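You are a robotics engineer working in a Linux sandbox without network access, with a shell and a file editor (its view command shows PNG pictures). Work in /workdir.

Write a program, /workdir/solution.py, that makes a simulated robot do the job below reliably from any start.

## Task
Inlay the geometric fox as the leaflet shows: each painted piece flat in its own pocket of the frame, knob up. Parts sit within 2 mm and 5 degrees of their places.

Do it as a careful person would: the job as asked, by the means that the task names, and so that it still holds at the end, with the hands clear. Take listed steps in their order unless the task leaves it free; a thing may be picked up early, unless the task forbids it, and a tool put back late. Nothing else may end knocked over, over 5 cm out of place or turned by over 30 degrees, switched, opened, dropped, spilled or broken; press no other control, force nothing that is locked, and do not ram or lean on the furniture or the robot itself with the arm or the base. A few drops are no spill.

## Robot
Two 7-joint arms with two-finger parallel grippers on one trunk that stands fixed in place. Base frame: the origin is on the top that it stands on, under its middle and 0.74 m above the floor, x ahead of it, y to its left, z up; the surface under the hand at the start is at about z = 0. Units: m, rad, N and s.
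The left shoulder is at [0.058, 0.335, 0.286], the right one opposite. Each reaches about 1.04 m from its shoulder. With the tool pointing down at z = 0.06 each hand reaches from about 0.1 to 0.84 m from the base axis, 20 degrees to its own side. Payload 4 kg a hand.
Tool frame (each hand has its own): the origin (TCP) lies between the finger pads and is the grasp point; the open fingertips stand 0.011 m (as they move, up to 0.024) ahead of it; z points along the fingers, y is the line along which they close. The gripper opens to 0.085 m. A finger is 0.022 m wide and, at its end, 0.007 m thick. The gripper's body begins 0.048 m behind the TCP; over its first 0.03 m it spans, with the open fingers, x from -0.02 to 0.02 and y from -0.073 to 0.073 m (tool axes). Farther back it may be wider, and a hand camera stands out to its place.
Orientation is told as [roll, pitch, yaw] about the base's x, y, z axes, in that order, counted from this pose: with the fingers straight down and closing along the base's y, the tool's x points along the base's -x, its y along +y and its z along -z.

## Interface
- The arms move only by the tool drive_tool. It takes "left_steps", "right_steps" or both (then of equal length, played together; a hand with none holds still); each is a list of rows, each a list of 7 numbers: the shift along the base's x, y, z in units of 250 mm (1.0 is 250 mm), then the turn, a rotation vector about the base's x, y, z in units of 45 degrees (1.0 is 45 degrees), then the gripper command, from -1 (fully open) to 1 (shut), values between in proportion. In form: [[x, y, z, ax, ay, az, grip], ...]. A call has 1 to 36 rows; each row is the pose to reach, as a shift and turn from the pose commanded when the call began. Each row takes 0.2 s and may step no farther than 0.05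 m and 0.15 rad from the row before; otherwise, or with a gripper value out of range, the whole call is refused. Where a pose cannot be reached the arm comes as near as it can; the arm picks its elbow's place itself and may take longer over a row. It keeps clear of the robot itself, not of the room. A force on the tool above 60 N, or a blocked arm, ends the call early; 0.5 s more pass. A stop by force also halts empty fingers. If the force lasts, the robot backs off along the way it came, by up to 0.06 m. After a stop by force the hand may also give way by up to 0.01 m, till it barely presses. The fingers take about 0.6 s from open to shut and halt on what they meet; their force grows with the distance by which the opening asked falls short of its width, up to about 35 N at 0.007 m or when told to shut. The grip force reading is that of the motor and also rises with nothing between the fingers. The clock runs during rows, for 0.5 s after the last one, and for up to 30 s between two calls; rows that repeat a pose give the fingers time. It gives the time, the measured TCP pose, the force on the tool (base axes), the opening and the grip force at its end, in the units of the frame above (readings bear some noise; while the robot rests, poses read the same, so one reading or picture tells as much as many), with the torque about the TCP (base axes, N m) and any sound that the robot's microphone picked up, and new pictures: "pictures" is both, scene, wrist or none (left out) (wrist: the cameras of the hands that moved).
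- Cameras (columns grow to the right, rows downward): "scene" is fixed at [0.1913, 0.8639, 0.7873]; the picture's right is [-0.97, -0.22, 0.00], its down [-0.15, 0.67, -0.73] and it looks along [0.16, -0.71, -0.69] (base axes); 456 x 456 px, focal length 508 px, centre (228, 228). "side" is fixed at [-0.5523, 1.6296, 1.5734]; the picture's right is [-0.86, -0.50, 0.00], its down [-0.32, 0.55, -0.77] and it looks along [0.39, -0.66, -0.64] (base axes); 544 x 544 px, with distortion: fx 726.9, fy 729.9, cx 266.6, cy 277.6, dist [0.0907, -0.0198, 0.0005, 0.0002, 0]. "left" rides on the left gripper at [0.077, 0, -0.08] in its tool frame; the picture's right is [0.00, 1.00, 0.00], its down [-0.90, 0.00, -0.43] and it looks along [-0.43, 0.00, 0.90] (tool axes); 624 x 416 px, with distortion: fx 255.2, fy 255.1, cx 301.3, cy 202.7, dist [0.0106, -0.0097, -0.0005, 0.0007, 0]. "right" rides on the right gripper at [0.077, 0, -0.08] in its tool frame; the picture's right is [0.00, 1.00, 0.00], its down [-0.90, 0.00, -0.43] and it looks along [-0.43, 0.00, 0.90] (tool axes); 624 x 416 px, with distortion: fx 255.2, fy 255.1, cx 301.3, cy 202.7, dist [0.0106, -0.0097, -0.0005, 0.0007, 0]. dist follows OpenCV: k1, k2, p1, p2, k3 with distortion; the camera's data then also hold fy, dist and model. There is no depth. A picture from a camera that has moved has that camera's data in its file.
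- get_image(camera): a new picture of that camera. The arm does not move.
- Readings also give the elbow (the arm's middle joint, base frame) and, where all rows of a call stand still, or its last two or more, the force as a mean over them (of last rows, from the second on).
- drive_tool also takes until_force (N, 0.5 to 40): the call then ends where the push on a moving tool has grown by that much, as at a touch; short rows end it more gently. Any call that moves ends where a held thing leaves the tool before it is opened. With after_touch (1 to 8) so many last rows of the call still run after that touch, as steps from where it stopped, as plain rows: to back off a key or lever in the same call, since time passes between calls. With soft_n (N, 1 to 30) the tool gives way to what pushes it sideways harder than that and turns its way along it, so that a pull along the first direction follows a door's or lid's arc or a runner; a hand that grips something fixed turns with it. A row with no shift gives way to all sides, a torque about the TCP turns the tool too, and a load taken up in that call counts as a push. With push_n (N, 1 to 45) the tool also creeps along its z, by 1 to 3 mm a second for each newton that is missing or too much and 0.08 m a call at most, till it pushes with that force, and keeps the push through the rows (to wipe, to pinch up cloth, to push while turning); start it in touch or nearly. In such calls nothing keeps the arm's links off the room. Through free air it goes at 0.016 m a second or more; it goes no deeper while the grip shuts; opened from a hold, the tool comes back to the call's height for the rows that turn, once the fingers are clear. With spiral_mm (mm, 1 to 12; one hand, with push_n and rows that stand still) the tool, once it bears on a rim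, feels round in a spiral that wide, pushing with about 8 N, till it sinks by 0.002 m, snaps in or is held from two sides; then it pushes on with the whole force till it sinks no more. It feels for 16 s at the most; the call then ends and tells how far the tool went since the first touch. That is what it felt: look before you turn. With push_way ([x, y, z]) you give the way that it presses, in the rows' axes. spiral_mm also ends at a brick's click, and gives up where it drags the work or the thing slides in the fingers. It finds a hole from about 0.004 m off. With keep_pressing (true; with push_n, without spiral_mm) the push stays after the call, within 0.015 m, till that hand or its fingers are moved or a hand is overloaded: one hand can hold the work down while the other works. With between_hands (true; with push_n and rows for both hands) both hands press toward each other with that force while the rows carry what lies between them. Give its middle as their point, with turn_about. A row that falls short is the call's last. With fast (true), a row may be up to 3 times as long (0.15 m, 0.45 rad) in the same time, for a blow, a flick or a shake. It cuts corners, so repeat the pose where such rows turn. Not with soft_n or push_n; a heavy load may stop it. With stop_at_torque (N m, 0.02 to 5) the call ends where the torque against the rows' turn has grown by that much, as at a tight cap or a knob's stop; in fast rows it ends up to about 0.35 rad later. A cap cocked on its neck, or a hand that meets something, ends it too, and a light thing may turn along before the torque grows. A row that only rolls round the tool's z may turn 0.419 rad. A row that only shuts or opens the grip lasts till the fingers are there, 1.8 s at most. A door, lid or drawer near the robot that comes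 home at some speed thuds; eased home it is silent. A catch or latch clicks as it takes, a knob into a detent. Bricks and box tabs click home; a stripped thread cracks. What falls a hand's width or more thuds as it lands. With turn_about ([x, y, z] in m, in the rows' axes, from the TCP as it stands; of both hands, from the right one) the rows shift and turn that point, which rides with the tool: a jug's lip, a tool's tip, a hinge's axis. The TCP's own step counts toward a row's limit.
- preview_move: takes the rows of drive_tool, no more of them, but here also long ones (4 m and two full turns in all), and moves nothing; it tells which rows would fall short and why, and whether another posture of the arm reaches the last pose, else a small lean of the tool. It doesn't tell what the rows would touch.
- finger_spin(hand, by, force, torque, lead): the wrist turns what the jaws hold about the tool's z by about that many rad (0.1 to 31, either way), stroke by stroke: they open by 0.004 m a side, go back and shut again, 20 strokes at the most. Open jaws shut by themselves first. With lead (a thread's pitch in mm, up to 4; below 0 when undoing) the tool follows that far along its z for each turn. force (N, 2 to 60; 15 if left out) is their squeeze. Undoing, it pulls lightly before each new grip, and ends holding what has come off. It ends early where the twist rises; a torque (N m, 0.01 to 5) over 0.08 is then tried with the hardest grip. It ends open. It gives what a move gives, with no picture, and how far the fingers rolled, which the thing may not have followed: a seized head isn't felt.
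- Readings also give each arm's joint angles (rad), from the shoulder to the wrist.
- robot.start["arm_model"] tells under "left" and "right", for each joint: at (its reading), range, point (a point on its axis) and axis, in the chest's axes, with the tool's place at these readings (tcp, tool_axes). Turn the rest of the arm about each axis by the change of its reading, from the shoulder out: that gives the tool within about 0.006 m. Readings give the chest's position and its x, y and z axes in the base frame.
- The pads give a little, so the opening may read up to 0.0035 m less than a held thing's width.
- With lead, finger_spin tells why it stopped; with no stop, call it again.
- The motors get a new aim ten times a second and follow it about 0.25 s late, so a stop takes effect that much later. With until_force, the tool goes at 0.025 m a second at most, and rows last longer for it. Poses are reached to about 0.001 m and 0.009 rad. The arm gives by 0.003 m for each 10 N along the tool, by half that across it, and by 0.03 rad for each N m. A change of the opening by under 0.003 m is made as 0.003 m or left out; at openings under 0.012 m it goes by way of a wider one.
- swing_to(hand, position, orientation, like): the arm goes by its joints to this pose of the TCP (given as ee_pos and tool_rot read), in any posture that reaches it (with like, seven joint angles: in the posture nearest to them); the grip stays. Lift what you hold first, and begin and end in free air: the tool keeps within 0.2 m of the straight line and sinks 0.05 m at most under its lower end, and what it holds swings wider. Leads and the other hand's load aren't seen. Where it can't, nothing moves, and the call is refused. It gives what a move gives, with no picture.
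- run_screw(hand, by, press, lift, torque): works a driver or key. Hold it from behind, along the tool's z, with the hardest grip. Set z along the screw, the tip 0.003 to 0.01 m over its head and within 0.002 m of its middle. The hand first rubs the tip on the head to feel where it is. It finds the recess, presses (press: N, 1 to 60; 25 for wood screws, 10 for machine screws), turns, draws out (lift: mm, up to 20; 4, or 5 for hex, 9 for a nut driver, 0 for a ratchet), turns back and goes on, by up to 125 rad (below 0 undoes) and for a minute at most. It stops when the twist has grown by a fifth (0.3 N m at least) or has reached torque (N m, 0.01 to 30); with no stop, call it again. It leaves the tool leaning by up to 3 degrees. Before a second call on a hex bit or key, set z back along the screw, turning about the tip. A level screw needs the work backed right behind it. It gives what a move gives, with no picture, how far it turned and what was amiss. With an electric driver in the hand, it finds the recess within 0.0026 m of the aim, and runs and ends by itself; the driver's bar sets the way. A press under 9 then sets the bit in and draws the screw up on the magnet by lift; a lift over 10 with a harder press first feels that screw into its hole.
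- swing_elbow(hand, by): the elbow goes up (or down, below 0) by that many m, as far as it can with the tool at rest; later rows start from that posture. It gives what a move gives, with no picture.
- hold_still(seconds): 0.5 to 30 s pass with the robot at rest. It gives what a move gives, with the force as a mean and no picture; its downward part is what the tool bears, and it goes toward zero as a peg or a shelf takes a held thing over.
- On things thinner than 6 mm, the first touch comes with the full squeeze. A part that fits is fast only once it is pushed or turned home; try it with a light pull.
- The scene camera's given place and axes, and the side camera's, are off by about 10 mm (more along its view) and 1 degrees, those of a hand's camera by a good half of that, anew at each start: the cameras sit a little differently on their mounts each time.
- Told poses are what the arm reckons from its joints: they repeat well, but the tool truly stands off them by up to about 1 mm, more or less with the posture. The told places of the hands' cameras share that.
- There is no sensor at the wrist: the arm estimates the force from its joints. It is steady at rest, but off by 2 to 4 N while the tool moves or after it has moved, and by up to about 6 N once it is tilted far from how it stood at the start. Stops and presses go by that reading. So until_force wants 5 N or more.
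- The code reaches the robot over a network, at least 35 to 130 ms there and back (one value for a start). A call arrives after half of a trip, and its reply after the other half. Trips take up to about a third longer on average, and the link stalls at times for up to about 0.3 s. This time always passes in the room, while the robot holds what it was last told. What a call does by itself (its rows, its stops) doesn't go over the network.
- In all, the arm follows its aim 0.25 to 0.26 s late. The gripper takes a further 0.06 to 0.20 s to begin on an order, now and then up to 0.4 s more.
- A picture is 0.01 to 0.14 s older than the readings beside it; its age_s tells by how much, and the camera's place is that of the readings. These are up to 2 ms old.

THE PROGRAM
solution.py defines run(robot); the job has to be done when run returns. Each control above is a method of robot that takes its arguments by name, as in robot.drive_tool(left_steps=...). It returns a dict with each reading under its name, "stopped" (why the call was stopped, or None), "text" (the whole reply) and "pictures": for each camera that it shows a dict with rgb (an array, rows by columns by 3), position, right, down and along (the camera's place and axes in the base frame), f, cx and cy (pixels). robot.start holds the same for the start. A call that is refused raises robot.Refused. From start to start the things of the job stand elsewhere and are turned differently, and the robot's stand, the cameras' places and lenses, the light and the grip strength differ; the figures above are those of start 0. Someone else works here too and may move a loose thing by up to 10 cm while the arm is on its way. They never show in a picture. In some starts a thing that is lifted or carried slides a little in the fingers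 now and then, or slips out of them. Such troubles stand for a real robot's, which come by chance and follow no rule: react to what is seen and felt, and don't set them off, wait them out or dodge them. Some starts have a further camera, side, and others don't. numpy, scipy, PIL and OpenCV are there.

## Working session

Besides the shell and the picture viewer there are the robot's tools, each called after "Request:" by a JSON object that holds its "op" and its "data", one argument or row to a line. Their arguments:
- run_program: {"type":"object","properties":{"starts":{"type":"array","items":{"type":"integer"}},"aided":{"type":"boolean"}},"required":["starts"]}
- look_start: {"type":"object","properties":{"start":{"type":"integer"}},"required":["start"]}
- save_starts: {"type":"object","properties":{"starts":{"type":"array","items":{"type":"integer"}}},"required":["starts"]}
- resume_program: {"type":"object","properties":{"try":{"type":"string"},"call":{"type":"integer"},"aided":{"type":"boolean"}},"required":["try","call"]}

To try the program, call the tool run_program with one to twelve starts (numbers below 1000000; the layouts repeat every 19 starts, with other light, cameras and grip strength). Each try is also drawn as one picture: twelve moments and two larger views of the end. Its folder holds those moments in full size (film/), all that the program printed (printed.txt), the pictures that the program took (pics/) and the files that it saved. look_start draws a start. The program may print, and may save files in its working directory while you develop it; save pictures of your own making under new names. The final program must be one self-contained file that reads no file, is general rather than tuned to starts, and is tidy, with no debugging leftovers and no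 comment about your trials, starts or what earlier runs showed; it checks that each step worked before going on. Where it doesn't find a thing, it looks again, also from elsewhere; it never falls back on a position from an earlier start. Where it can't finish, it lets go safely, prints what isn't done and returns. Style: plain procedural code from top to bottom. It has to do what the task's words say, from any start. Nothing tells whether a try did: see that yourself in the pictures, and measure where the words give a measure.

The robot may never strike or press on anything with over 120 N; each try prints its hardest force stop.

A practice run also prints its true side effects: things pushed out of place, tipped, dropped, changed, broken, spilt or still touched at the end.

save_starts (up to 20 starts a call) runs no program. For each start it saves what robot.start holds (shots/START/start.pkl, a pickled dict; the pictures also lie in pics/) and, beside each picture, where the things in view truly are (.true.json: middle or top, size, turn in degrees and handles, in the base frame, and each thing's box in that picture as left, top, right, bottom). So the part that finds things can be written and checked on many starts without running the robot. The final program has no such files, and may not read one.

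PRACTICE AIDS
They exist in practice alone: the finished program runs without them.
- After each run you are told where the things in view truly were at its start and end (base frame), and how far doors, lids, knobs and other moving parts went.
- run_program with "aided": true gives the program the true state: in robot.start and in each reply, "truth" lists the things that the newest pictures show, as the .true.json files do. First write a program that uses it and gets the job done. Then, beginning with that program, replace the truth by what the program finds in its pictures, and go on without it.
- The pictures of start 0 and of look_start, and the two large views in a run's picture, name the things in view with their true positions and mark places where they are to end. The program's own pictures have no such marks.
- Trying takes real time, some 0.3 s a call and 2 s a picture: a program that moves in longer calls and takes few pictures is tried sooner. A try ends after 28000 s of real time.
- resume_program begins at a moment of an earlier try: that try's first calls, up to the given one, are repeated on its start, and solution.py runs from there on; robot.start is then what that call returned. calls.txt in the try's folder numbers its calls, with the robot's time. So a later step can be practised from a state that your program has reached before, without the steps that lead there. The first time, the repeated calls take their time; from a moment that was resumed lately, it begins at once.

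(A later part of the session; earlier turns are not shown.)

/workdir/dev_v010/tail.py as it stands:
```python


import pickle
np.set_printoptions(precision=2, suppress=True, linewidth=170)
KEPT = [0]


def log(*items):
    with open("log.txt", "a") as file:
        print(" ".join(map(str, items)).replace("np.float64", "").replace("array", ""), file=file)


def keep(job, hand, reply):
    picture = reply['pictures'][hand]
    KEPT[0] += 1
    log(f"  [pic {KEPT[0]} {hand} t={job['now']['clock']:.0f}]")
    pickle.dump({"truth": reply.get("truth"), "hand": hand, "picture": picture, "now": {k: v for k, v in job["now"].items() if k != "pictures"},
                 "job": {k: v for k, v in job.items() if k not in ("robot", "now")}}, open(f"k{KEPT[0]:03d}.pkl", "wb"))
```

Request:
{"op": "run_program", "data": {
  "starts": [2,6,7,11,16,18,19,20,22,33],
  "aided": true
}}

```text
start 2: the program ran to its end; ended at 746 s after 387 calls; force stops 0; side effects: none; picture: runs/012_start2/film.png
truly, at the start (base frame, m): fox frame middle [0.353, -0.1, 0.018], turned -90.0 degrees; left ear piece middle [0.326, -0.566, 0.012], turned 84.0 degrees; right ear piece middle [0.301, 0.07, 0.02], turned 116.0 degrees; forehead piece middle [0.464, 0.18, 0.02], turned -126.0 degrees; left eye piece middle [0.318, 0.169, 0.02], turned 105.0 degrees; right eye piece middle [0.477, -0.469, 0.02], turned -96.0 degrees; left cheek piece middle [0.433, -0.35, 0.02], turned -95.0 degrees; right cheek piece middle [0.307, 0.272, 0.02], turned -27.0 degrees; chest piece middle [0.186, -0.461, 0.019], turned -63.0 degrees; left shoulder piece middle [0.444, 0.28, 0.02], turned 21.0 degrees; right shoulder piece middle [0.43, -0.248, 0.02], turned -118.0 degrees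; left leg piece middle [0.234, -0.307, 0.02], turned 71.0 degrees; right leg piece middle [0.189, 0.123, 0.019], turned 19.0 degrees; tail piece middle [0.346, -0.4, 0.02], turned -161.0 degrees; tail tip piece middle [0.387, 0.055, 0.02], turned -36.0 degrees; leaflet middle [0.632, -0.11, 0.133], turned -90.0 degrees
truly, at the end (base frame, m): fox frame middle [0.353, -0.1, 0.018], turned -90.0 degrees; left ear piece middle [0.449, -0.037, 0.034], turned -90.0 degrees; right ear piece middle [0.449, -0.127, 0.034], turned -90.0 degrees; forehead piece middle [0.408, -0.082, 0.034], turned -91.0 degrees; left eye piece middle [0.404, -0.049, 0.034], turned -90.0 degrees; right eye piece middle [0.403, -0.115, 0.034], turned -90.0 degrees; left cheek piece middle [0.388, -0.039, 0.034], turned -90.0 degrees; right cheek piece middle [0.388, -0.124, 0.034], turned -91.0 degrees; chest piece middle [0.318, -0.083, 0.034], turned -90.0 degrees; left shoulder piece middle [0.336, -0.051, 0.034], turned -90.0 degrees; right shoulder piece middle [0.336, -0.113, 0.034], turned -90.0 degrees; left leg piece middle [0.273, -0.051, 0.034], turned -90.0 degrees; right leg piece middle [0.273, -0.113, 0.034], turned -90.0 degrees; tail piece middle [0.265, -0.159, 0.034], turned -90.0 degrees; tail tip piece middle [0.33, -0.17, 0.034], turned -90.0 degrees; folded shirt middle [0.103, -0.845, 0.031], turned -89.0 degrees
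The fox is inlaid.

start 6: the program ran to its end; ended at 802 s after 379 calls; force stops 0; side effects: none; picture: runs/012_start6/film.png
truly, at the start (base frame, m): fox frame middle [0.353, 0.1, 0.018], turned -90.0 degrees; left ear piece middle [0.394, -0.314, 0.012], turned 24.0 degrees; right ear piece middle [0.297, 0.288, 0.02], turned 116.0 degrees; forehead piece middle [0.506, 0.425, 0.02], turned 165.0 degrees; left eye piece middle [0.401, 0.348, 0.02], turned -82.0 degrees; right eye piece middle [0.478, -0.174, 0.02], turned 77.0 degrees; left cheek piece middle [0.263, -0.303, 0.018], turned 104.0 degrees; right cheek piece middle [0.307, 0.472, 0.02], turned -27.0 degrees; chest piece middle [0.12, -0.201, 0.012], turned 174.0 degrees; left shoulder piece middle [0.425, 0.466, 0.02], turned -142.0 degrees; right shoulder piece middle [0.395, -0.062, 0.02], turned 80.0 degrees; left leg piece middle [0.224, -0.069, 0.02], turned 103.0 degrees; right leg piece middle [0.249, 0.377, 0.02], turned -85.0 degrees; tail piece middle [0.325, -0.185, 0.02], turned -39.0 degrees; tail tip piece middle [0.474, 0.279, 0.02], turned -94.0 degrees; inlay drawing board middle [0.353, 0.1, 0.004], turned -90.0 degrees
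truly, at the end (base frame, m): fox frame middle [0.353, 0.1, 0.018], turned -90.0 degrees; left ear piece middle [0.45, 0.163, 0.034], turned -90.0 degrees; right ear piece middle [0.449, 0.073, 0.034], turned -89.0 degrees; forehead piece middle [0.409, 0.118, 0.034], turned -90.0 degrees; left eye piece middle [0.403, 0.151, 0.034], turned -90.0 degrees; right eye piece middle [0.405, 0.085, 0.034], turned -90.0 degrees; left cheek piece middle [0.388, 0.16, 0.034], turned -90.0 degrees; right cheek piece middle [0.387, 0.076, 0.034], turned -90.0 degrees; chest piece middle [0.318, 0.118, 0.034], turned -90.0 degrees; left shoulder piece middle [0.335, 0.149, 0.034], turned -90.0 degrees; right shoulder piece middle [0.335, 0.086, 0.034], turned -90.0 degrees; left leg piece middle [0.273, 0.149, 0.034], turned -91.0 degrees; right leg piece middle [0.273, 0.088, 0.034], turned -90.0 degrees; tail piece middle [0.266, 0.042, 0.034], turned -90.0 degrees; tail tip piece middle [0.331, 0.03, 0.034], turned -90.0 degrees; folded shirt middle [0.103, -0.645, 0.031], turned -89.0 degrees
The fox is inlaid.

start 7: the program ran to its end; ended at 804 s after 376 calls; force stops 0; side effects: none; picture: runs/012_start7/film.png
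truly, at the start (base frame, m): fox frame middle [0.353, 0.1, 0.018], turned -90.0 degrees; left ear piece middle [0.384, -0.117, 0.02], turned 116.0 degrees; right ear piece middle [0.245, 0.269, 0.02], turned 138.0 degrees; forehead piece middle [0.464, 0.38, 0.02], turned -125.0 degrees; left eye piece middle [0.337, 0.382, 0.02], turned -85.0 degrees; right eye piece middle [0.462, -0.241, 0.02], turned -136.0 degrees; left cheek piece middle [0.277, -0.143, 0.02], turned 79.0 degrees; right cheek piece middle [0.323, 0.491, 0.02], turned -114.0 degrees; chest piece middle [0.112, -0.226, 0.012], turned 167.0 degrees; left shoulder piece middle [0.445, 0.452, 0.02], turned -31.0 degrees; right shoulder piece middle [0.475, -0.062, 0.02], turned 155.0 degrees; left leg piece middle [0.104, -0.068, 0.012], turned -28.0 degrees; right leg piece middle [0.2, 0.436, 0.02], turned 21.0 degrees; tail piece middle [0.237, -0.308, 0.018], turned 31.0 degrees; tail tip piece middle [0.493, 0.306, 0.02], turned 101.0 degrees; inlay drawing board middle [0.353, 0.1, 0.004], turned -90.0 degrees
truly, at the end (base frame, m): fox frame middle [0.353, 0.1, 0.018], turned -90.0 degrees; left ear piece middle [0.449, 0.163, 0.034], turned -90.0 degrees; right ear piece middle [0.449, 0.073, 0.034], turned -90.0 degrees; forehead piece middle [0.408, 0.118, 0.034], turned -90.0 degrees; left eye piece middle [0.404, 0.151, 0.034], turned -90.0 degrees; right eye piece middle [0.404, 0.085, 0.034], turned -90.0 degrees; left cheek piece middle [0.387, 0.16, 0.034], turned -90.0 degrees; right cheek piece middle [0.388, 0.075, 0.034], turned -90.0 degrees; chest piece middle [0.319, 0.118, 0.034], turned -90.0 degrees; left shoulder piece middle [0.335, 0.15, 0.034], turned -90.0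 degrees; right shoulder piece middle [0.335, 0.086, 0.034], turned -90.0 degrees; left leg piece middle [0.273, 0.149, 0.034], turned -90.0 degrees; right leg piece middle [0.273, 0.087, 0.034], turned -90.0 degrees; tail piece middle [0.266, 0.041, 0.034], turned -90.0 degrees; tail tip piece middle [0.33, 0.03, 0.034], turned -90.0 degrees; folded shirt middle [0.103, -0.645, 0.031], turned -89.0 degrees
The fox is inlaid.

start 11: the program ran to its end; ended at 811 s after 419 calls; force stops 0; side effects: none; picture: runs/012_start11/film.png
truly, at the start (base frame, m): fox frame middle [0.353, 0.0, 0.018], turned -90.0 degrees; left ear piece middle [0.318, -0.396, 0.02], turned -142.0 degrees; right ear piece middle [0.192, 0.239, 0.02], turned 3.0 degrees; forehead piece middle [0.534, 0.337, 0.017], turned 98.0 degrees; left eye piece middle [0.463, 0.252, 0.02], turned 81.0 degrees; right eye piece middle [0.482, -0.374, 0.02], turned -42.0 degrees; left cheek piece middle [0.434, -0.25, 0.02], turned -95.0 degrees; right cheek piece middle [0.325, 0.397, 0.02], turned 148.0 degrees; chest piece middle [0.211, -0.398, 0.02], turned 179.0 degrees; left shoulder piece middle [0.426, 0.408, 0.018], turned 81.0 degrees; right shoulder piece middle [0.43, -0.148, 0.02], turned -118.0 degrees; left leg piece middle [0.07, -0.198, 0.012], turned 39.0 degrees; right leg piece middle [0.265, 0.198, 0.02], turned -169.0 degrees; tail piece middle [0.326, -0.285, 0.02], turned -39.0 degrees; tail tip piece middle [0.38, 0.156, 0.02], turned -84.0 degrees; inlay drawing board middle [0.353, 0.0, 0.004], turned -90.0 degrees
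truly, at the end (base frame, m): fox frame middle [0.353, 0.0, 0.018], turned -90.0 degrees; left ear piece middle [0.449, 0.063, 0.034], turned -90.0 degrees; right ear piece middle [0.449, -0.027, 0.034], turned -90.0 degrees; forehead piece middle [0.409, 0.018, 0.034], turned -90.0 degrees; left eye piece middle [0.404, 0.051, 0.034], turned -90.0 degrees; right eye piece middle [0.404, -0.014, 0.034], turned -90.0 degrees; left cheek piece middle [0.387, 0.061, 0.034], turned -90.0 degrees; right cheek piece middle [0.388, -0.024, 0.034], turned -90.0 degrees; chest piece middle [0.318, 0.019, 0.034], turned -90.0 degrees; left shoulder piece middle [0.336, 0.049, 0.034], turned -90.0 degrees; right shoulder piece middle [0.335, -0.013, 0.034], turned -90.0 degrees; left leg piece middle [0.274, 0.049, 0.034], turned -90.0 degrees; right leg piece middle [0.273, -0.013, 0.034], turned -90.0 degrees; tail piece middle [0.265, -0.059, 0.034], turned -90.0 degrees; tail tip piece middle [0.331, -0.07, 0.034], turned -90.0 degrees; folded shirt middle [0.103, -0.745, 0.031], turned -89.0 degrees
The fox is inlaid.

start 16: the program ran to its end; ended at 799 s after 387 calls; force stops 0; side effects: none; picture: runs/012_start16/film.png
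truly, at the start (base frame, m): fox frame middle [0.353, -0.1, 0.018], turned -90.0 degrees; left ear piece middle [0.346, -0.544, 0.012], turned -135.0 degrees; right ear piece middle [0.177, 0.075, 0.012], turned -121.0 degrees; forehead piece middle [0.464, 0.18, 0.02], turned -125.0 degrees; left eye piece middle [0.401, 0.149, 0.02], turned -82.0 degrees; right eye piece middle [0.461, -0.492, 0.02], turned 7.0 degrees; left cheek piece middle [0.318, -0.446, 0.02], turned -165.0 degrees; right cheek piece middle [0.313, 0.312, 0.016], turned -18.0 degrees; chest piece middle [0.113, -0.228, 0.012], turned 148.0 degrees; left shoulder piece middle [0.406, 0.304, 0.018], turned 175.0 degrees; right shoulder piece middle [0.41, -0.259, 0.02], turned 106.0 degrees; left leg piece middle [0.235, -0.315, 0.02], turned -103.0 degrees; right leg piece middle [0.21, 0.233, 0.02], turned -22.0 degrees; tail piece middle [0.182, -0.466, 0.018], turned -165.0 degrees; tail tip piece middle [0.416, 0.057, 0.02], turned 133.0 degrees; leaflet middle [0.631, -0.07, 0.133], turned -89.0 degrees
truly, at the end (base frame, m): fox frame middle [0.353, -0.1, 0.018], turned -90.0 degrees; left ear piece middle [0.449, -0.037, 0.034], turned -90.0 degrees; right ear piece middle [0.449, -0.127, 0.034], turned -90.0 degrees; forehead piece middle [0.408, -0.082, 0.034], turned -90.0 degrees; left eye piece middle [0.405, -0.049, 0.034], turned -90.0 degrees; right eye piece middle [0.404, -0.115, 0.034], turned -90.0 degrees; left cheek piece middle [0.387, -0.04, 0.034], turned -90.0 degrees; right cheek piece middle [0.388, -0.124, 0.034], turned -91.0 degrees; chest piece middle [0.318, -0.082, 0.034], turned -90.0 degrees; left shoulder piece middle [0.336, -0.051, 0.034],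 turned -90.0 degrees; right shoulder piece middle [0.335, -0.113, 0.034], turned -90.0 degrees; left leg piece middle [0.273, -0.052, 0.034], turned -90.0 degrees; right leg piece middle [0.273, -0.113, 0.034], turned -90.0 degrees; tail piece middle [0.266, -0.159, 0.034], turned -90.0 degrees; tail tip piece middle [0.33, -0.17, 0.034], turned -90.0 degrees; folded shirt middle [0.103, -0.845, 0.031], turned -89.0 degrees
The fox is inlaid.

start 18: the program ran to its end; ended at 783 s after 377 calls; force stops 0; side effects: none; picture: runs/012_start18/film.png
truly, at the start (base frame, m): fox frame middle [0.353, 0.0, 0.018], turned -90.0 degrees; left ear piece middle [0.209, -0.383, 0.02], turned 166.0 degrees; right ear piece middle [0.192, 0.21, 0.02], turned 5.0 degrees; forehead piece middle [0.464, 0.28, 0.02], turned -125.0 degrees; left eye piece middle [0.367, 0.283, 0.02], turned 100.0 degrees; right eye piece middle [0.466, -0.402, 0.019], turned 145.0 degrees; left cheek piece middle [0.434, -0.25, 0.02], turned -95.0 degrees; right cheek piece middle [0.316, 0.402, 0.02], turned -67.0 degrees; chest piece middle [0.048, -0.204, 0.012], turned 117.0 degrees; left shoulder piece middle [0.522, 0.357, 0.018], turned -178.0 degrees; right shoulder piece middle [0.419, -0.161, 0.02], turned -17.0 degrees; left leg piece middle [0.186, -0.187, 0.019], turned 123.0 degrees; right leg piece middle [0.253, 0.303, 0.02], turned -93.0 degrees; tail piece middle [0.293, -0.299, 0.02], turned 86.0 degrees; tail tip piece middle [0.487, 0.164, 0.02], turned -154.0 degrees; inlay drawing board middle [0.353, 0.0, 0.004], turned -90.0 degrees
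truly, at the end (base frame, m): fox frame middle [0.353, 0.0, 0.018], turned -90.0 degrees; left ear piece middle [0.449, 0.063, 0.034], turned -90.0 degrees; right ear piece middle [0.45, -0.027, 0.034], turned -90.0 degrees; forehead piece middle [0.408, 0.018, 0.034], turned -90.0 degrees; left eye piece middle [0.404, 0.051, 0.034], turned -90.0 degrees; right eye piece middle [0.404, -0.015, 0.034], turned -90.0 degrees; left cheek piece middle [0.388, 0.061, 0.034], turned -90.0 degrees; right cheek piece middle [0.387, -0.024, 0.034], turned -90.0 degrees; chest piece middle [0.318, 0.018, 0.034], turned -90.0 degrees; left shoulder piece middle [0.336, 0.05, 0.034], turned -90.0 degrees; right shoulder piece middle [0.335, -0.013, 0.034], turned -91.0 degrees; left leg piece middle [0.273, 0.049, 0.034], turned -91.0 degrees; right leg piece middle [0.273, -0.012, 0.034], turned -90.0 degrees; tail piece middle [0.265, -0.058, 0.034], turned -90.0 degrees; tail tip piece middle [0.331, -0.07, 0.034], turned -90.0 degrees; folded shirt middle [0.103, -0.745, 0.031], turned -89.0 degrees
The fox is inlaid.

start 19: the program ran to its end; ended at 799 s after 379 calls; force stops 0; side effects: none; picture: runs/012_start19/film.png
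truly, at the start (base frame, m): fox frame middle [0.356, 0.086, 0.018], turned -90.0 degrees; left ear piece middle [0.375, -0.297, 0.02], turned -35.0 degrees; right ear piece middle [0.203, 0.259, 0.02], turned 78.0 degrees; forehead piece middle [0.464, 0.367, 0.02], turned -125.0 degrees; left eye piece middle [0.401, 0.335, 0.02], turned -81.0 degrees; right eye piece middle [0.468, -0.254, 0.02], turned -136.0 degrees; left cheek piece middle [0.261, -0.27, 0.02], turned -18.0 degrees; right cheek piece middle [0.374, 0.485, 0.019], turned 87.0 degrees; chest piece middle [0.102, -0.241, 0.012], turned 88.0 degrees; left shoulder piece middle [0.497, 0.455, 0.02], turned -46.0 degrees; right shoulder piece middle [0.434, -0.068, 0.02], turned 95.0 degrees; left leg piece middle [0.12, -0.079, 0.012], turned 0.0 degrees; right leg piece middle [0.263, 0.421, 0.02], turned -92.0 degrees; tail piece middle [0.287, -0.103, 0.02], turned 51.0 degrees; tail tip piece middle [0.419, 0.247, 0.02], turned 155.0 degrees; inlay drawing board middle [0.356, 0.086, 0.004], turned -90.0 degrees
truly, at the end (base frame, m): fox frame middle [0.356, 0.086, 0.018], turned -90.0 degrees; left ear piece middle [0.451, 0.15, 0.034], turned -90.0 degrees; right ear piece middle [0.452, 0.059, 0.034], turned -89.0 degrees; forehead piece middle [0.41, 0.104, 0.034], turned -90.0 degrees; left eye piece middle [0.406, 0.138, 0.034], turned -90.0 degrees; right eye piece middle [0.407, 0.071, 0.034], turned -90.0 degrees; left cheek piece middle [0.39, 0.147, 0.034], turned -89.0 degrees; right cheek piece middle [0.39, 0.062, 0.034], turned -90.0 degrees; chest piece middle [0.321, 0.104, 0.034], turned -89.0 degrees; left shoulder piece middle [0.338, 0.135, 0.034], turned -90.0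 degrees; right shoulder piece middle [0.338, 0.073, 0.034], turned -90.0 degrees; left leg piece middle [0.276, 0.134, 0.034], turned -89.0 degrees; right leg piece middle [0.276, 0.073, 0.034], turned -90.0 degrees; tail piece middle [0.269, 0.027, 0.034], turned -90.0 degrees; tail tip piece middle [0.334, 0.016, 0.034], turned -90.0 degrees; folded shirt middle [0.103, -0.645, 0.031], turned -89.0 degrees
The fox is inlaid.

start 20: the program ran to its end; ended at 719 s after 369 calls; force stops 0; side effects: none; picture: runs/012_start20/film.png
truly, at the start (base frame, m): fox frame middle [0.353, -0.1, 0.018], turned -90.0 degrees; left ear piece middle [0.43, -0.554, 0.012], turned 63.0 degrees; right ear piece middle [0.18, 0.138, 0.017], turned 172.0 degrees; forehead piece middle [0.464, 0.18, 0.02], turned -125.0 degrees; left eye piece middle [0.401, 0.149, 0.02], turned -82.0 degrees; right eye piece middle [0.463, -0.441, 0.02], turned -136.0 degrees; left cheek piece middle [0.434, -0.35, 0.02], turned -95.0 degrees; right cheek piece middle [0.356, 0.278, 0.02], turned 4.0 degrees; chest piece middle [0.183, -0.513, 0.015], turned 39.0 degrees; left shoulder piece middle [0.445, 0.252, 0.02], turned -31.0 degrees; right shoulder piece middle [0.398, -0.26, 0.02], turned -174.0 degrees; left leg piece middle [0.152, -0.263, 0.012], turned 176.0 degrees; right leg piece middle [0.303, 0.17, 0.02], turned 159.0 degrees; tail piece middle [0.297, -0.49, 0.02], turned 129.0 degrees; tail tip piece middle [0.474, 0.053, 0.02], turned -89.0 degrees; leaflet middle [0.633, -0.1, 0.133], turned -90.0 degrees
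truly, at the end (base frame, m): fox frame middle [0.353, -0.1, 0.018], turned -90.0 degrees; left ear piece middle [0.45, -0.037, 0.034], turned -90.0 degrees; right ear piece middle [0.449, -0.128, 0.034], turned -90.0 degrees; forehead piece middle [0.409, -0.082, 0.034], turned -90.0 degrees; left eye piece middle [0.404, -0.048, 0.034], turned -90.0 degrees; right eye piece middle [0.404, -0.115, 0.034], turned -90.0 degrees; left cheek piece middle [0.388, -0.04, 0.034], turned -90.0 degrees; right cheek piece middle [0.388, -0.124, 0.034], turned -90.0 degrees; chest piece middle [0.318, -0.082, 0.034], turned -90.0 degrees; left shoulder piece middle [0.336, -0.051, 0.034], turned -90.0 degrees; right shoulder piece middle [0.336, -0.114, 0.034], turned -90.0 degrees; left leg piece middle [0.273, -0.051, 0.034], turned -90.0 degrees; right leg piece middle [0.273, -0.113, 0.034], turned -90.0 degrees; tail piece middle [0.266, -0.159, 0.034], turned -90.0 degrees; tail tip piece middle [0.33, -0.17, 0.034], turned -90.0 degrees; folded shirt middle [0.103, -0.845, 0.031], turned -89.0 degrees
The fox is inlaid.

start 22: the program ran to its end; ended at 773 s after 390 calls; force stops 0; side effects: none; picture: runs/012_start22/film.png
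truly, at the start (base frame, m): fox frame middle [0.353, 0.0, 0.018], turned -90.0 degrees; left ear piece middle [0.093, -0.195, 0.012], turned 88.0 degrees; right ear piece middle [0.181, 0.216, 0.017], turned -6.0 degrees; forehead piece middle [0.502, 0.31, 0.02], turned -57.0 degrees; left eye piece middle [0.401, 0.248, 0.02], turned -82.0 degrees; right eye piece middle [0.462, -0.341, 0.02], turned -136.0 degrees; left cheek piece middle [0.427, -0.239, 0.02], turned 75.0 degrees; right cheek piece middle [0.32, 0.381, 0.02], turned -10.0 degrees; chest piece middle [0.38, -0.455, 0.012], turned -18.0 degrees; left shoulder piece middle [0.406, 0.377, 0.02], turned 130.0 degrees; right shoulder piece middle [0.43, -0.148, 0.02], turned -118.0 degrees; left leg piece middle [0.168, -0.363, 0.017], turned -156.0 degrees; right leg piece middle [0.285, 0.28, 0.02], turned -108.0 degrees; tail piece middle [0.256, -0.229, 0.02], turned -13.0 degrees; tail tip piece middle [0.402, 0.164, 0.02], turned 133.0 degrees; leaflet middle [0.633, 0.0, 0.133], turned -90.0 degrees
truly, at the end (base frame, m): fox frame middle [0.353, 0.0, 0.018], turned -90.0 degrees; left ear piece middle [0.45, 0.063, 0.034], turned -90.0 degrees; right ear piece middle [0.45, -0.028, 0.034], turned -90.0 degrees; forehead piece middle [0.408, 0.018, 0.034], turned -90.0 degrees; left eye piece middle [0.404, 0.051, 0.034], turned -90.0 degrees; right eye piece middle [0.404, -0.016, 0.034], turned -90.0 degrees; left cheek piece middle [0.388, 0.06, 0.034], turned -90.0 degrees; right cheek piece middle [0.388, -0.024, 0.034], turned -90.0 degrees; chest piece middle [0.318, 0.018, 0.034], turned -90.0 degrees; left shoulder piece middle [0.336, 0.049, 0.034], turned -90.0 degrees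; right shoulder piece middle [0.336, -0.013, 0.034], turned -90.0 degrees; left leg piece middle [0.272, 0.048, 0.034], turned -90.0 degrees; right leg piece middle [0.273, -0.013, 0.034], turned -90.0 degrees; tail piece middle [0.266, -0.059, 0.034], turned -91.0 degrees; tail tip piece middle [0.33, -0.07, 0.034], turned -90.0 degrees; folded shirt middle [0.103, -0.745, 0.031], turned -89.0 degrees
The fox is inlaid.

start 33: the program ran to its end; ended at 755 s after 370 calls; force stops 0; side effects: none; picture: runs/012_start33/film.png
truly, at the start (base frame, m): fox frame middle [0.303, 0.05, 0.018], turned -90.0 degrees; left ear piece middle [0.276, -0.362, 0.016], turned -45.0 degrees; right ear piece middle [0.21, 0.22, 0.02], turned 40.0 degrees; forehead piece middle [0.439, 0.308, 0.02], turned -12.0 degrees; left eye piece middle [0.351, 0.298, 0.02], turned -82.0 degrees; right eye piece middle [0.412, -0.291, 0.02], turned -136.0 degrees; left cheek piece middle [0.383, -0.2, 0.02], turned -95.0 degrees; right cheek piece middle [0.269, 0.419, 0.02], turned 177.0 degrees; chest piece middle [-0.012, -0.154, 0.012], turned 83.0 degrees; left shoulder piece middle [0.431, 0.408, 0.02], turned 164.0 degrees; right shoulder piece middle [0.38, -0.098, 0.02], turned -118.0 degrees; left leg piece middle [0.173, -0.122, 0.02], turned -115.0 degrees; right leg piece middle [0.172, 0.357, 0.02], turned 39.0 degrees; tail piece middle [0.275, -0.235, 0.02], turned -39.0 degrees; tail tip piece middle [0.417, 0.219, 0.02], turned -71.0 degrees; leaflet middle [0.585, 0.037, 0.133], turned -90.0 degrees
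truly, at the end (base frame, m): fox frame middle [0.303, 0.05, 0.018], turned -90.0 degrees; left ear piece middle [0.399, 0.113, 0.034], turned -90.0 degrees; right ear piece middle [0.399, 0.023, 0.034], turned -89.0 degrees; forehead piece middle [0.359, 0.068, 0.034], turned -90.0 degrees; left eye piece middle [0.353, 0.101, 0.034], turned -90.0 degrees; right eye piece middle [0.354, 0.035, 0.034], turned -90.0 degrees; left cheek piece middle [0.338, 0.11, 0.034], turned -89.0 degrees; right cheek piece middle [0.338, 0.026, 0.034], turned -90.0 degrees; chest piece middle [0.267, 0.068, 0.034], turned -90.0 degrees; left shoulder piece middle [0.286, 0.099, 0.034], turned -90.0 degrees; right shoulder piece middle [0.285, 0.037, 0.034], turned -90.0 degrees; left leg piece middle [0.223, 0.099, 0.034], turned -90.0 degrees; right leg piece middle [0.223, 0.037, 0.034], turned -90.0 degrees; tail piece middle [0.216, -0.009, 0.034], turned -90.0 degrees; tail tip piece middle [0.28, -0.02, 0.034], turned -90.0 degrees; folded shirt middle [0.053, -0.695, 0.031], turned -89.0 degrees
The fox is inlaid.
```

```bash
cd /workdir && ls && cat dev/build.sh && wc -l dev/p*.py dev/tail.py && grep -E '!!|==|on frame|ended' runs/012_*/log.txt | head -100
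```

```text
dev
dev_v010
pics
runs
shots
solution.py
start0
v
cd /workdir
if [ "$1" = final ]; then cat dev/p[0-9]_*.py | grep -v '#D$' | sed 's/ as refusal:/:/' > solution.py
else cat dev/p[0-9]_*.py dev/tail.py > solution.py; fi
python3 -c "import ast;ast.parse(open('/workdir/solution.py').read())"
  176 dev/p1_model.py
  391 dev/p2_vision.py
  167 dev/p3_arms.py
  136 dev/p4_motion.py
  372 dev/p5_job.py
   65 dev/tail.py
 1307 total
runs/012_start11/log.txt:== left ear 0 142.8 0.98
runs/012_start11/log.txt:== right ear 0 175.8 0.98
runs/012_start11/log.txt:== left eye 0 218.5 0.98
runs/012_start11/log.txt:drive ended stopped in row 10 (left hand): the force on the tool changed by as much as was asked; the commanded pose now lies on the row's line, as far along as the tool got [ 0.27 -0.18 -4.73  1.5   7.38 -0.53] [-1.7, 1.0, 2.2]
runs/012_start11/log.txt:== left eye 1 247.5 0.98
runs/012_start11/log.txt:drive ended stopped in row 10 (left hand): the force on the tool changed by as much as was asked; the commanded pose now lies on the row's line, as far along as the tool got [ 0.46  0.32 -4.87  2.06  0.42  2.65] [-1.3, 1.1, 2.0]
runs/012_start11/log.txt:== left eye 2 262.1 0.99
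runs/012_start11/log.txt:== right eye 0 303.2 0.96
runs/012_start11/log.txt:== forehead 0 334.8 0.84
runs/012_start11/log.txt:== forehead 1 357.8 0.84
runs/012_start11/log.txt:== forehead 2 370.2 0.83
runs/012_start11/log.txt:== left cheek 0 415.2 0.98
runs/012_start11/log.txt:== right cheek 0 457.2 0.9
runs/012_start11/log.txt:== left shoulder 0 509.8 0.93
runs/012_start11/log.txt:== right shoulder 0 563.8 0.93
runs/012_start11/log.txt:== chest 0 588.5 0.9
runs/012_start11/log.txt:== left leg 0 638.3 0.97
runs/012_start11/log.txt:== right leg 0 694.3 0.98
runs/012_start11/log.txt:== tail tip 0 727.8 0.95
runs/012_start11/log.txt:== tail 0 753.2 0.99
runs/012_start16/log.txt:== left ear 0 160.9 0.96
runs/012_start16/log.txt:== right ear 0 192.0 0.99
runs/012_start16/log.txt:== left eye 0 231.5 0.98
runs/012_start16/log.txt:== right eye 0 259.9 0.94
runs/012_start16/log.txt:== forehead 0 302.3 0.91
runs/012_start16/log.txt:== left cheek 0 335.9 0.99
runs/012_start16/log.txt:== right cheek 0 388.4 0.91
runs/012_start16/log.txt:== left shoulder 0 431.4 0.89
runs/012_start16/log.txt:== right shoulder 0 490.3 0.97
runs/012_start16/log.txt:== chest 0 536.8 0.98
runs/012_start16/log.txt:== left leg 0 589.8 0.98
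runs/012_start16/log.txt:== right leg 0 638.9 0.98
runs/012_start16/log.txt:== tail tip 0 677.8 0.96
runs/012_start16/log.txt:== tail 0 730.3 0.92
runs/012_start18/log.txt:== left ear 0 151.9 0.98
runs/012_start18/log.txt:== right ear 0 202.9 0.98
runs/012_start18/log.txt:== left eye 0 246.3 0.98
runs/012_start18/log.txt:== right eye 0 286.2 0.87
runs/012_start18/log.txt:== forehead 0 322.7 0.95
runs/012_start18/log.txt:== left cheek 0 370.1 0.97
runs/012_start18/log.txt:drive ended stopped in row 9 (right hand): the force on the tool changed by as much as was asked; the commanded pose now lies on the row's line, as far along as the tool got [-0.28 -0.44 -3.09  3.53 -5.33 -1.39] [0.0, -0.6, -0.7]
runs/012_start18/log.txt:== right cheek 0 412.8 0.95
runs/012_start18/log.txt:== left shoulder 0 443.5 0.88
runs/012_start18/log.txt:== right shoulder 0 498.9 0.92
runs/012_start18/log.txt:== chest 0 529.5 0.94
runs/012_start18/log.txt:== left leg 0 585.3 0.93
runs/012_start18/log.txt:== right leg 0 643.1 0.98
runs/012_start18/log.txt:== right leg 1 661.0 0.95
runs/012_start18/log.txt:== tail tip 0 689.3 0.96
runs/012_start18/log.txt:== tail 0 720.3 0.98
runs/012_start19/log.txt:== left ear 0 150.0 0.97
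runs/012_start19/log.txt:== right ear 0 185.8 0.97
runs/012_start19/log.txt:== left eye 0 225.3 0.97
runs/012_start19/log.txt:== right eye 0 270.5 0.97
runs/012_start19/log.txt:== forehead 0 301.3 0.93
runs/012_start19/log.txt:== left cheek 0 349.9 0.98
runs/012_start19/log.txt:drive ended None [-0.27  0.35 -4.33 -0.9  -1.42  0.2 ] [-0.9, 2.1, 6.3]
runs/012_start19/log.txt:== left cheek 1 375.7 0.98
runs/012_start19/log.txt:== right cheek 0 413.9 0.9
runs/012_start19/log.txt:== left shoulder 0 471.4 0.96
runs/012_start19/log.txt:== right shoulder 0 522.0 0.92
runs/012_start19/log.txt:== chest 0 561.1 0.98
runs/012_start19/log.txt:== left leg 0 617.0 0.98
runs/012_start19/log.txt:== right leg 0 668.1 0.98
runs/012_start19/log.txt:== tail tip 0 700.6 0.94
runs/012_start19/log.txt:== tail 0 741.1 0.97
runs/012_start2/log.txt:== left ear 0 154.1 0.98
runs/012_start2/log.txt:== right ear 0 194.0 0.99
runs/012_start2/log.txt:== left eye 0 233.1 0.97
runs/012_start2/log.txt:== right eye 0 270.6 0.98
runs/012_start2/log.txt:== right eye 1 283.1 0.96
runs/012_start2/log.txt:== forehead 0 314.1 0.93
runs/012_start2/log.txt:== left cheek 0 346.2 0.97
runs/012_start2/log.txt:== right cheek 0 388.6 0.97
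runs/012_start2/log.txt:== left shoulder 0 416.7 0.96
runs/012_start2/log.txt:== right shoulder 0 464.3 0.95
runs/012_start2/log.txt:== chest 0 491.0 0.91
runs/012_start2/log.txt:== left leg 0 539.0 0.99
runs/012_start2/log.txt:== right leg 0 599.9 0.93
runs/012_start2/log.txt:== tail tip 0 636.3 0.97
runs/012_start2/log.txt:== tail 0 683.5 0.97
runs/012_start2/log.txt:drive ended stopped in row 4 (right hand): the held thing left the tool; the commanded pose is now the measured one [-78.62 173.58   0.59   4.68   2.28 964.39] [-0.9, -0.4, -0.8]
runs/012_start2/log.txt:== tail 1 708.2 0.88
runs/012_start20/log.txt:== left ear 0 149.9 0.99
runs/012_start20/log.txt:== right ear 0 192.1 0.92
runs/012_start20/log.txt:== left eye 0 236.7 0.99
runs/012_start20/log.txt:== left eye 1 256.1 0.95
runs/012_start20/log.txt:== right eye 0 290.1 0.99
runs/012_start20/log.txt:== forehead 0 321.6 0.91
runs/012_start20/log.txt:== left cheek 0 349.2 0.99
runs/012_start20/log.txt:== right cheek 0 391.6 0.97
runs/012_start20/log.txt:== left shoulder 0 422.2 0.98
runs/012_start20/log.txt:== right shoulder 0 469.2 0.96
runs/012_start20/log.txt:== chest 0 498.8 0.88
runs/012_start20/log.txt:== left leg 0 537.8 0.99
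runs/012_start20/log.txt:== right leg 0 588.0 0.99
runs/012_start20/log.txt:== tail tip 0 629.1 0.97
runs/012_start20/log.txt:== tail 0 675.6 0.97
runs/012_start22/log.txt:== left ear 0 152.5 0.98
runs/012_start22/log.txt:drive ended stopped in row 9 (left hand): the held thing left the tool; the commanded pose is now the measured one [-0.14 -0.3  -0.06 -1.73  1.    1.61] [-1.4, -0.8, 0.2]
```

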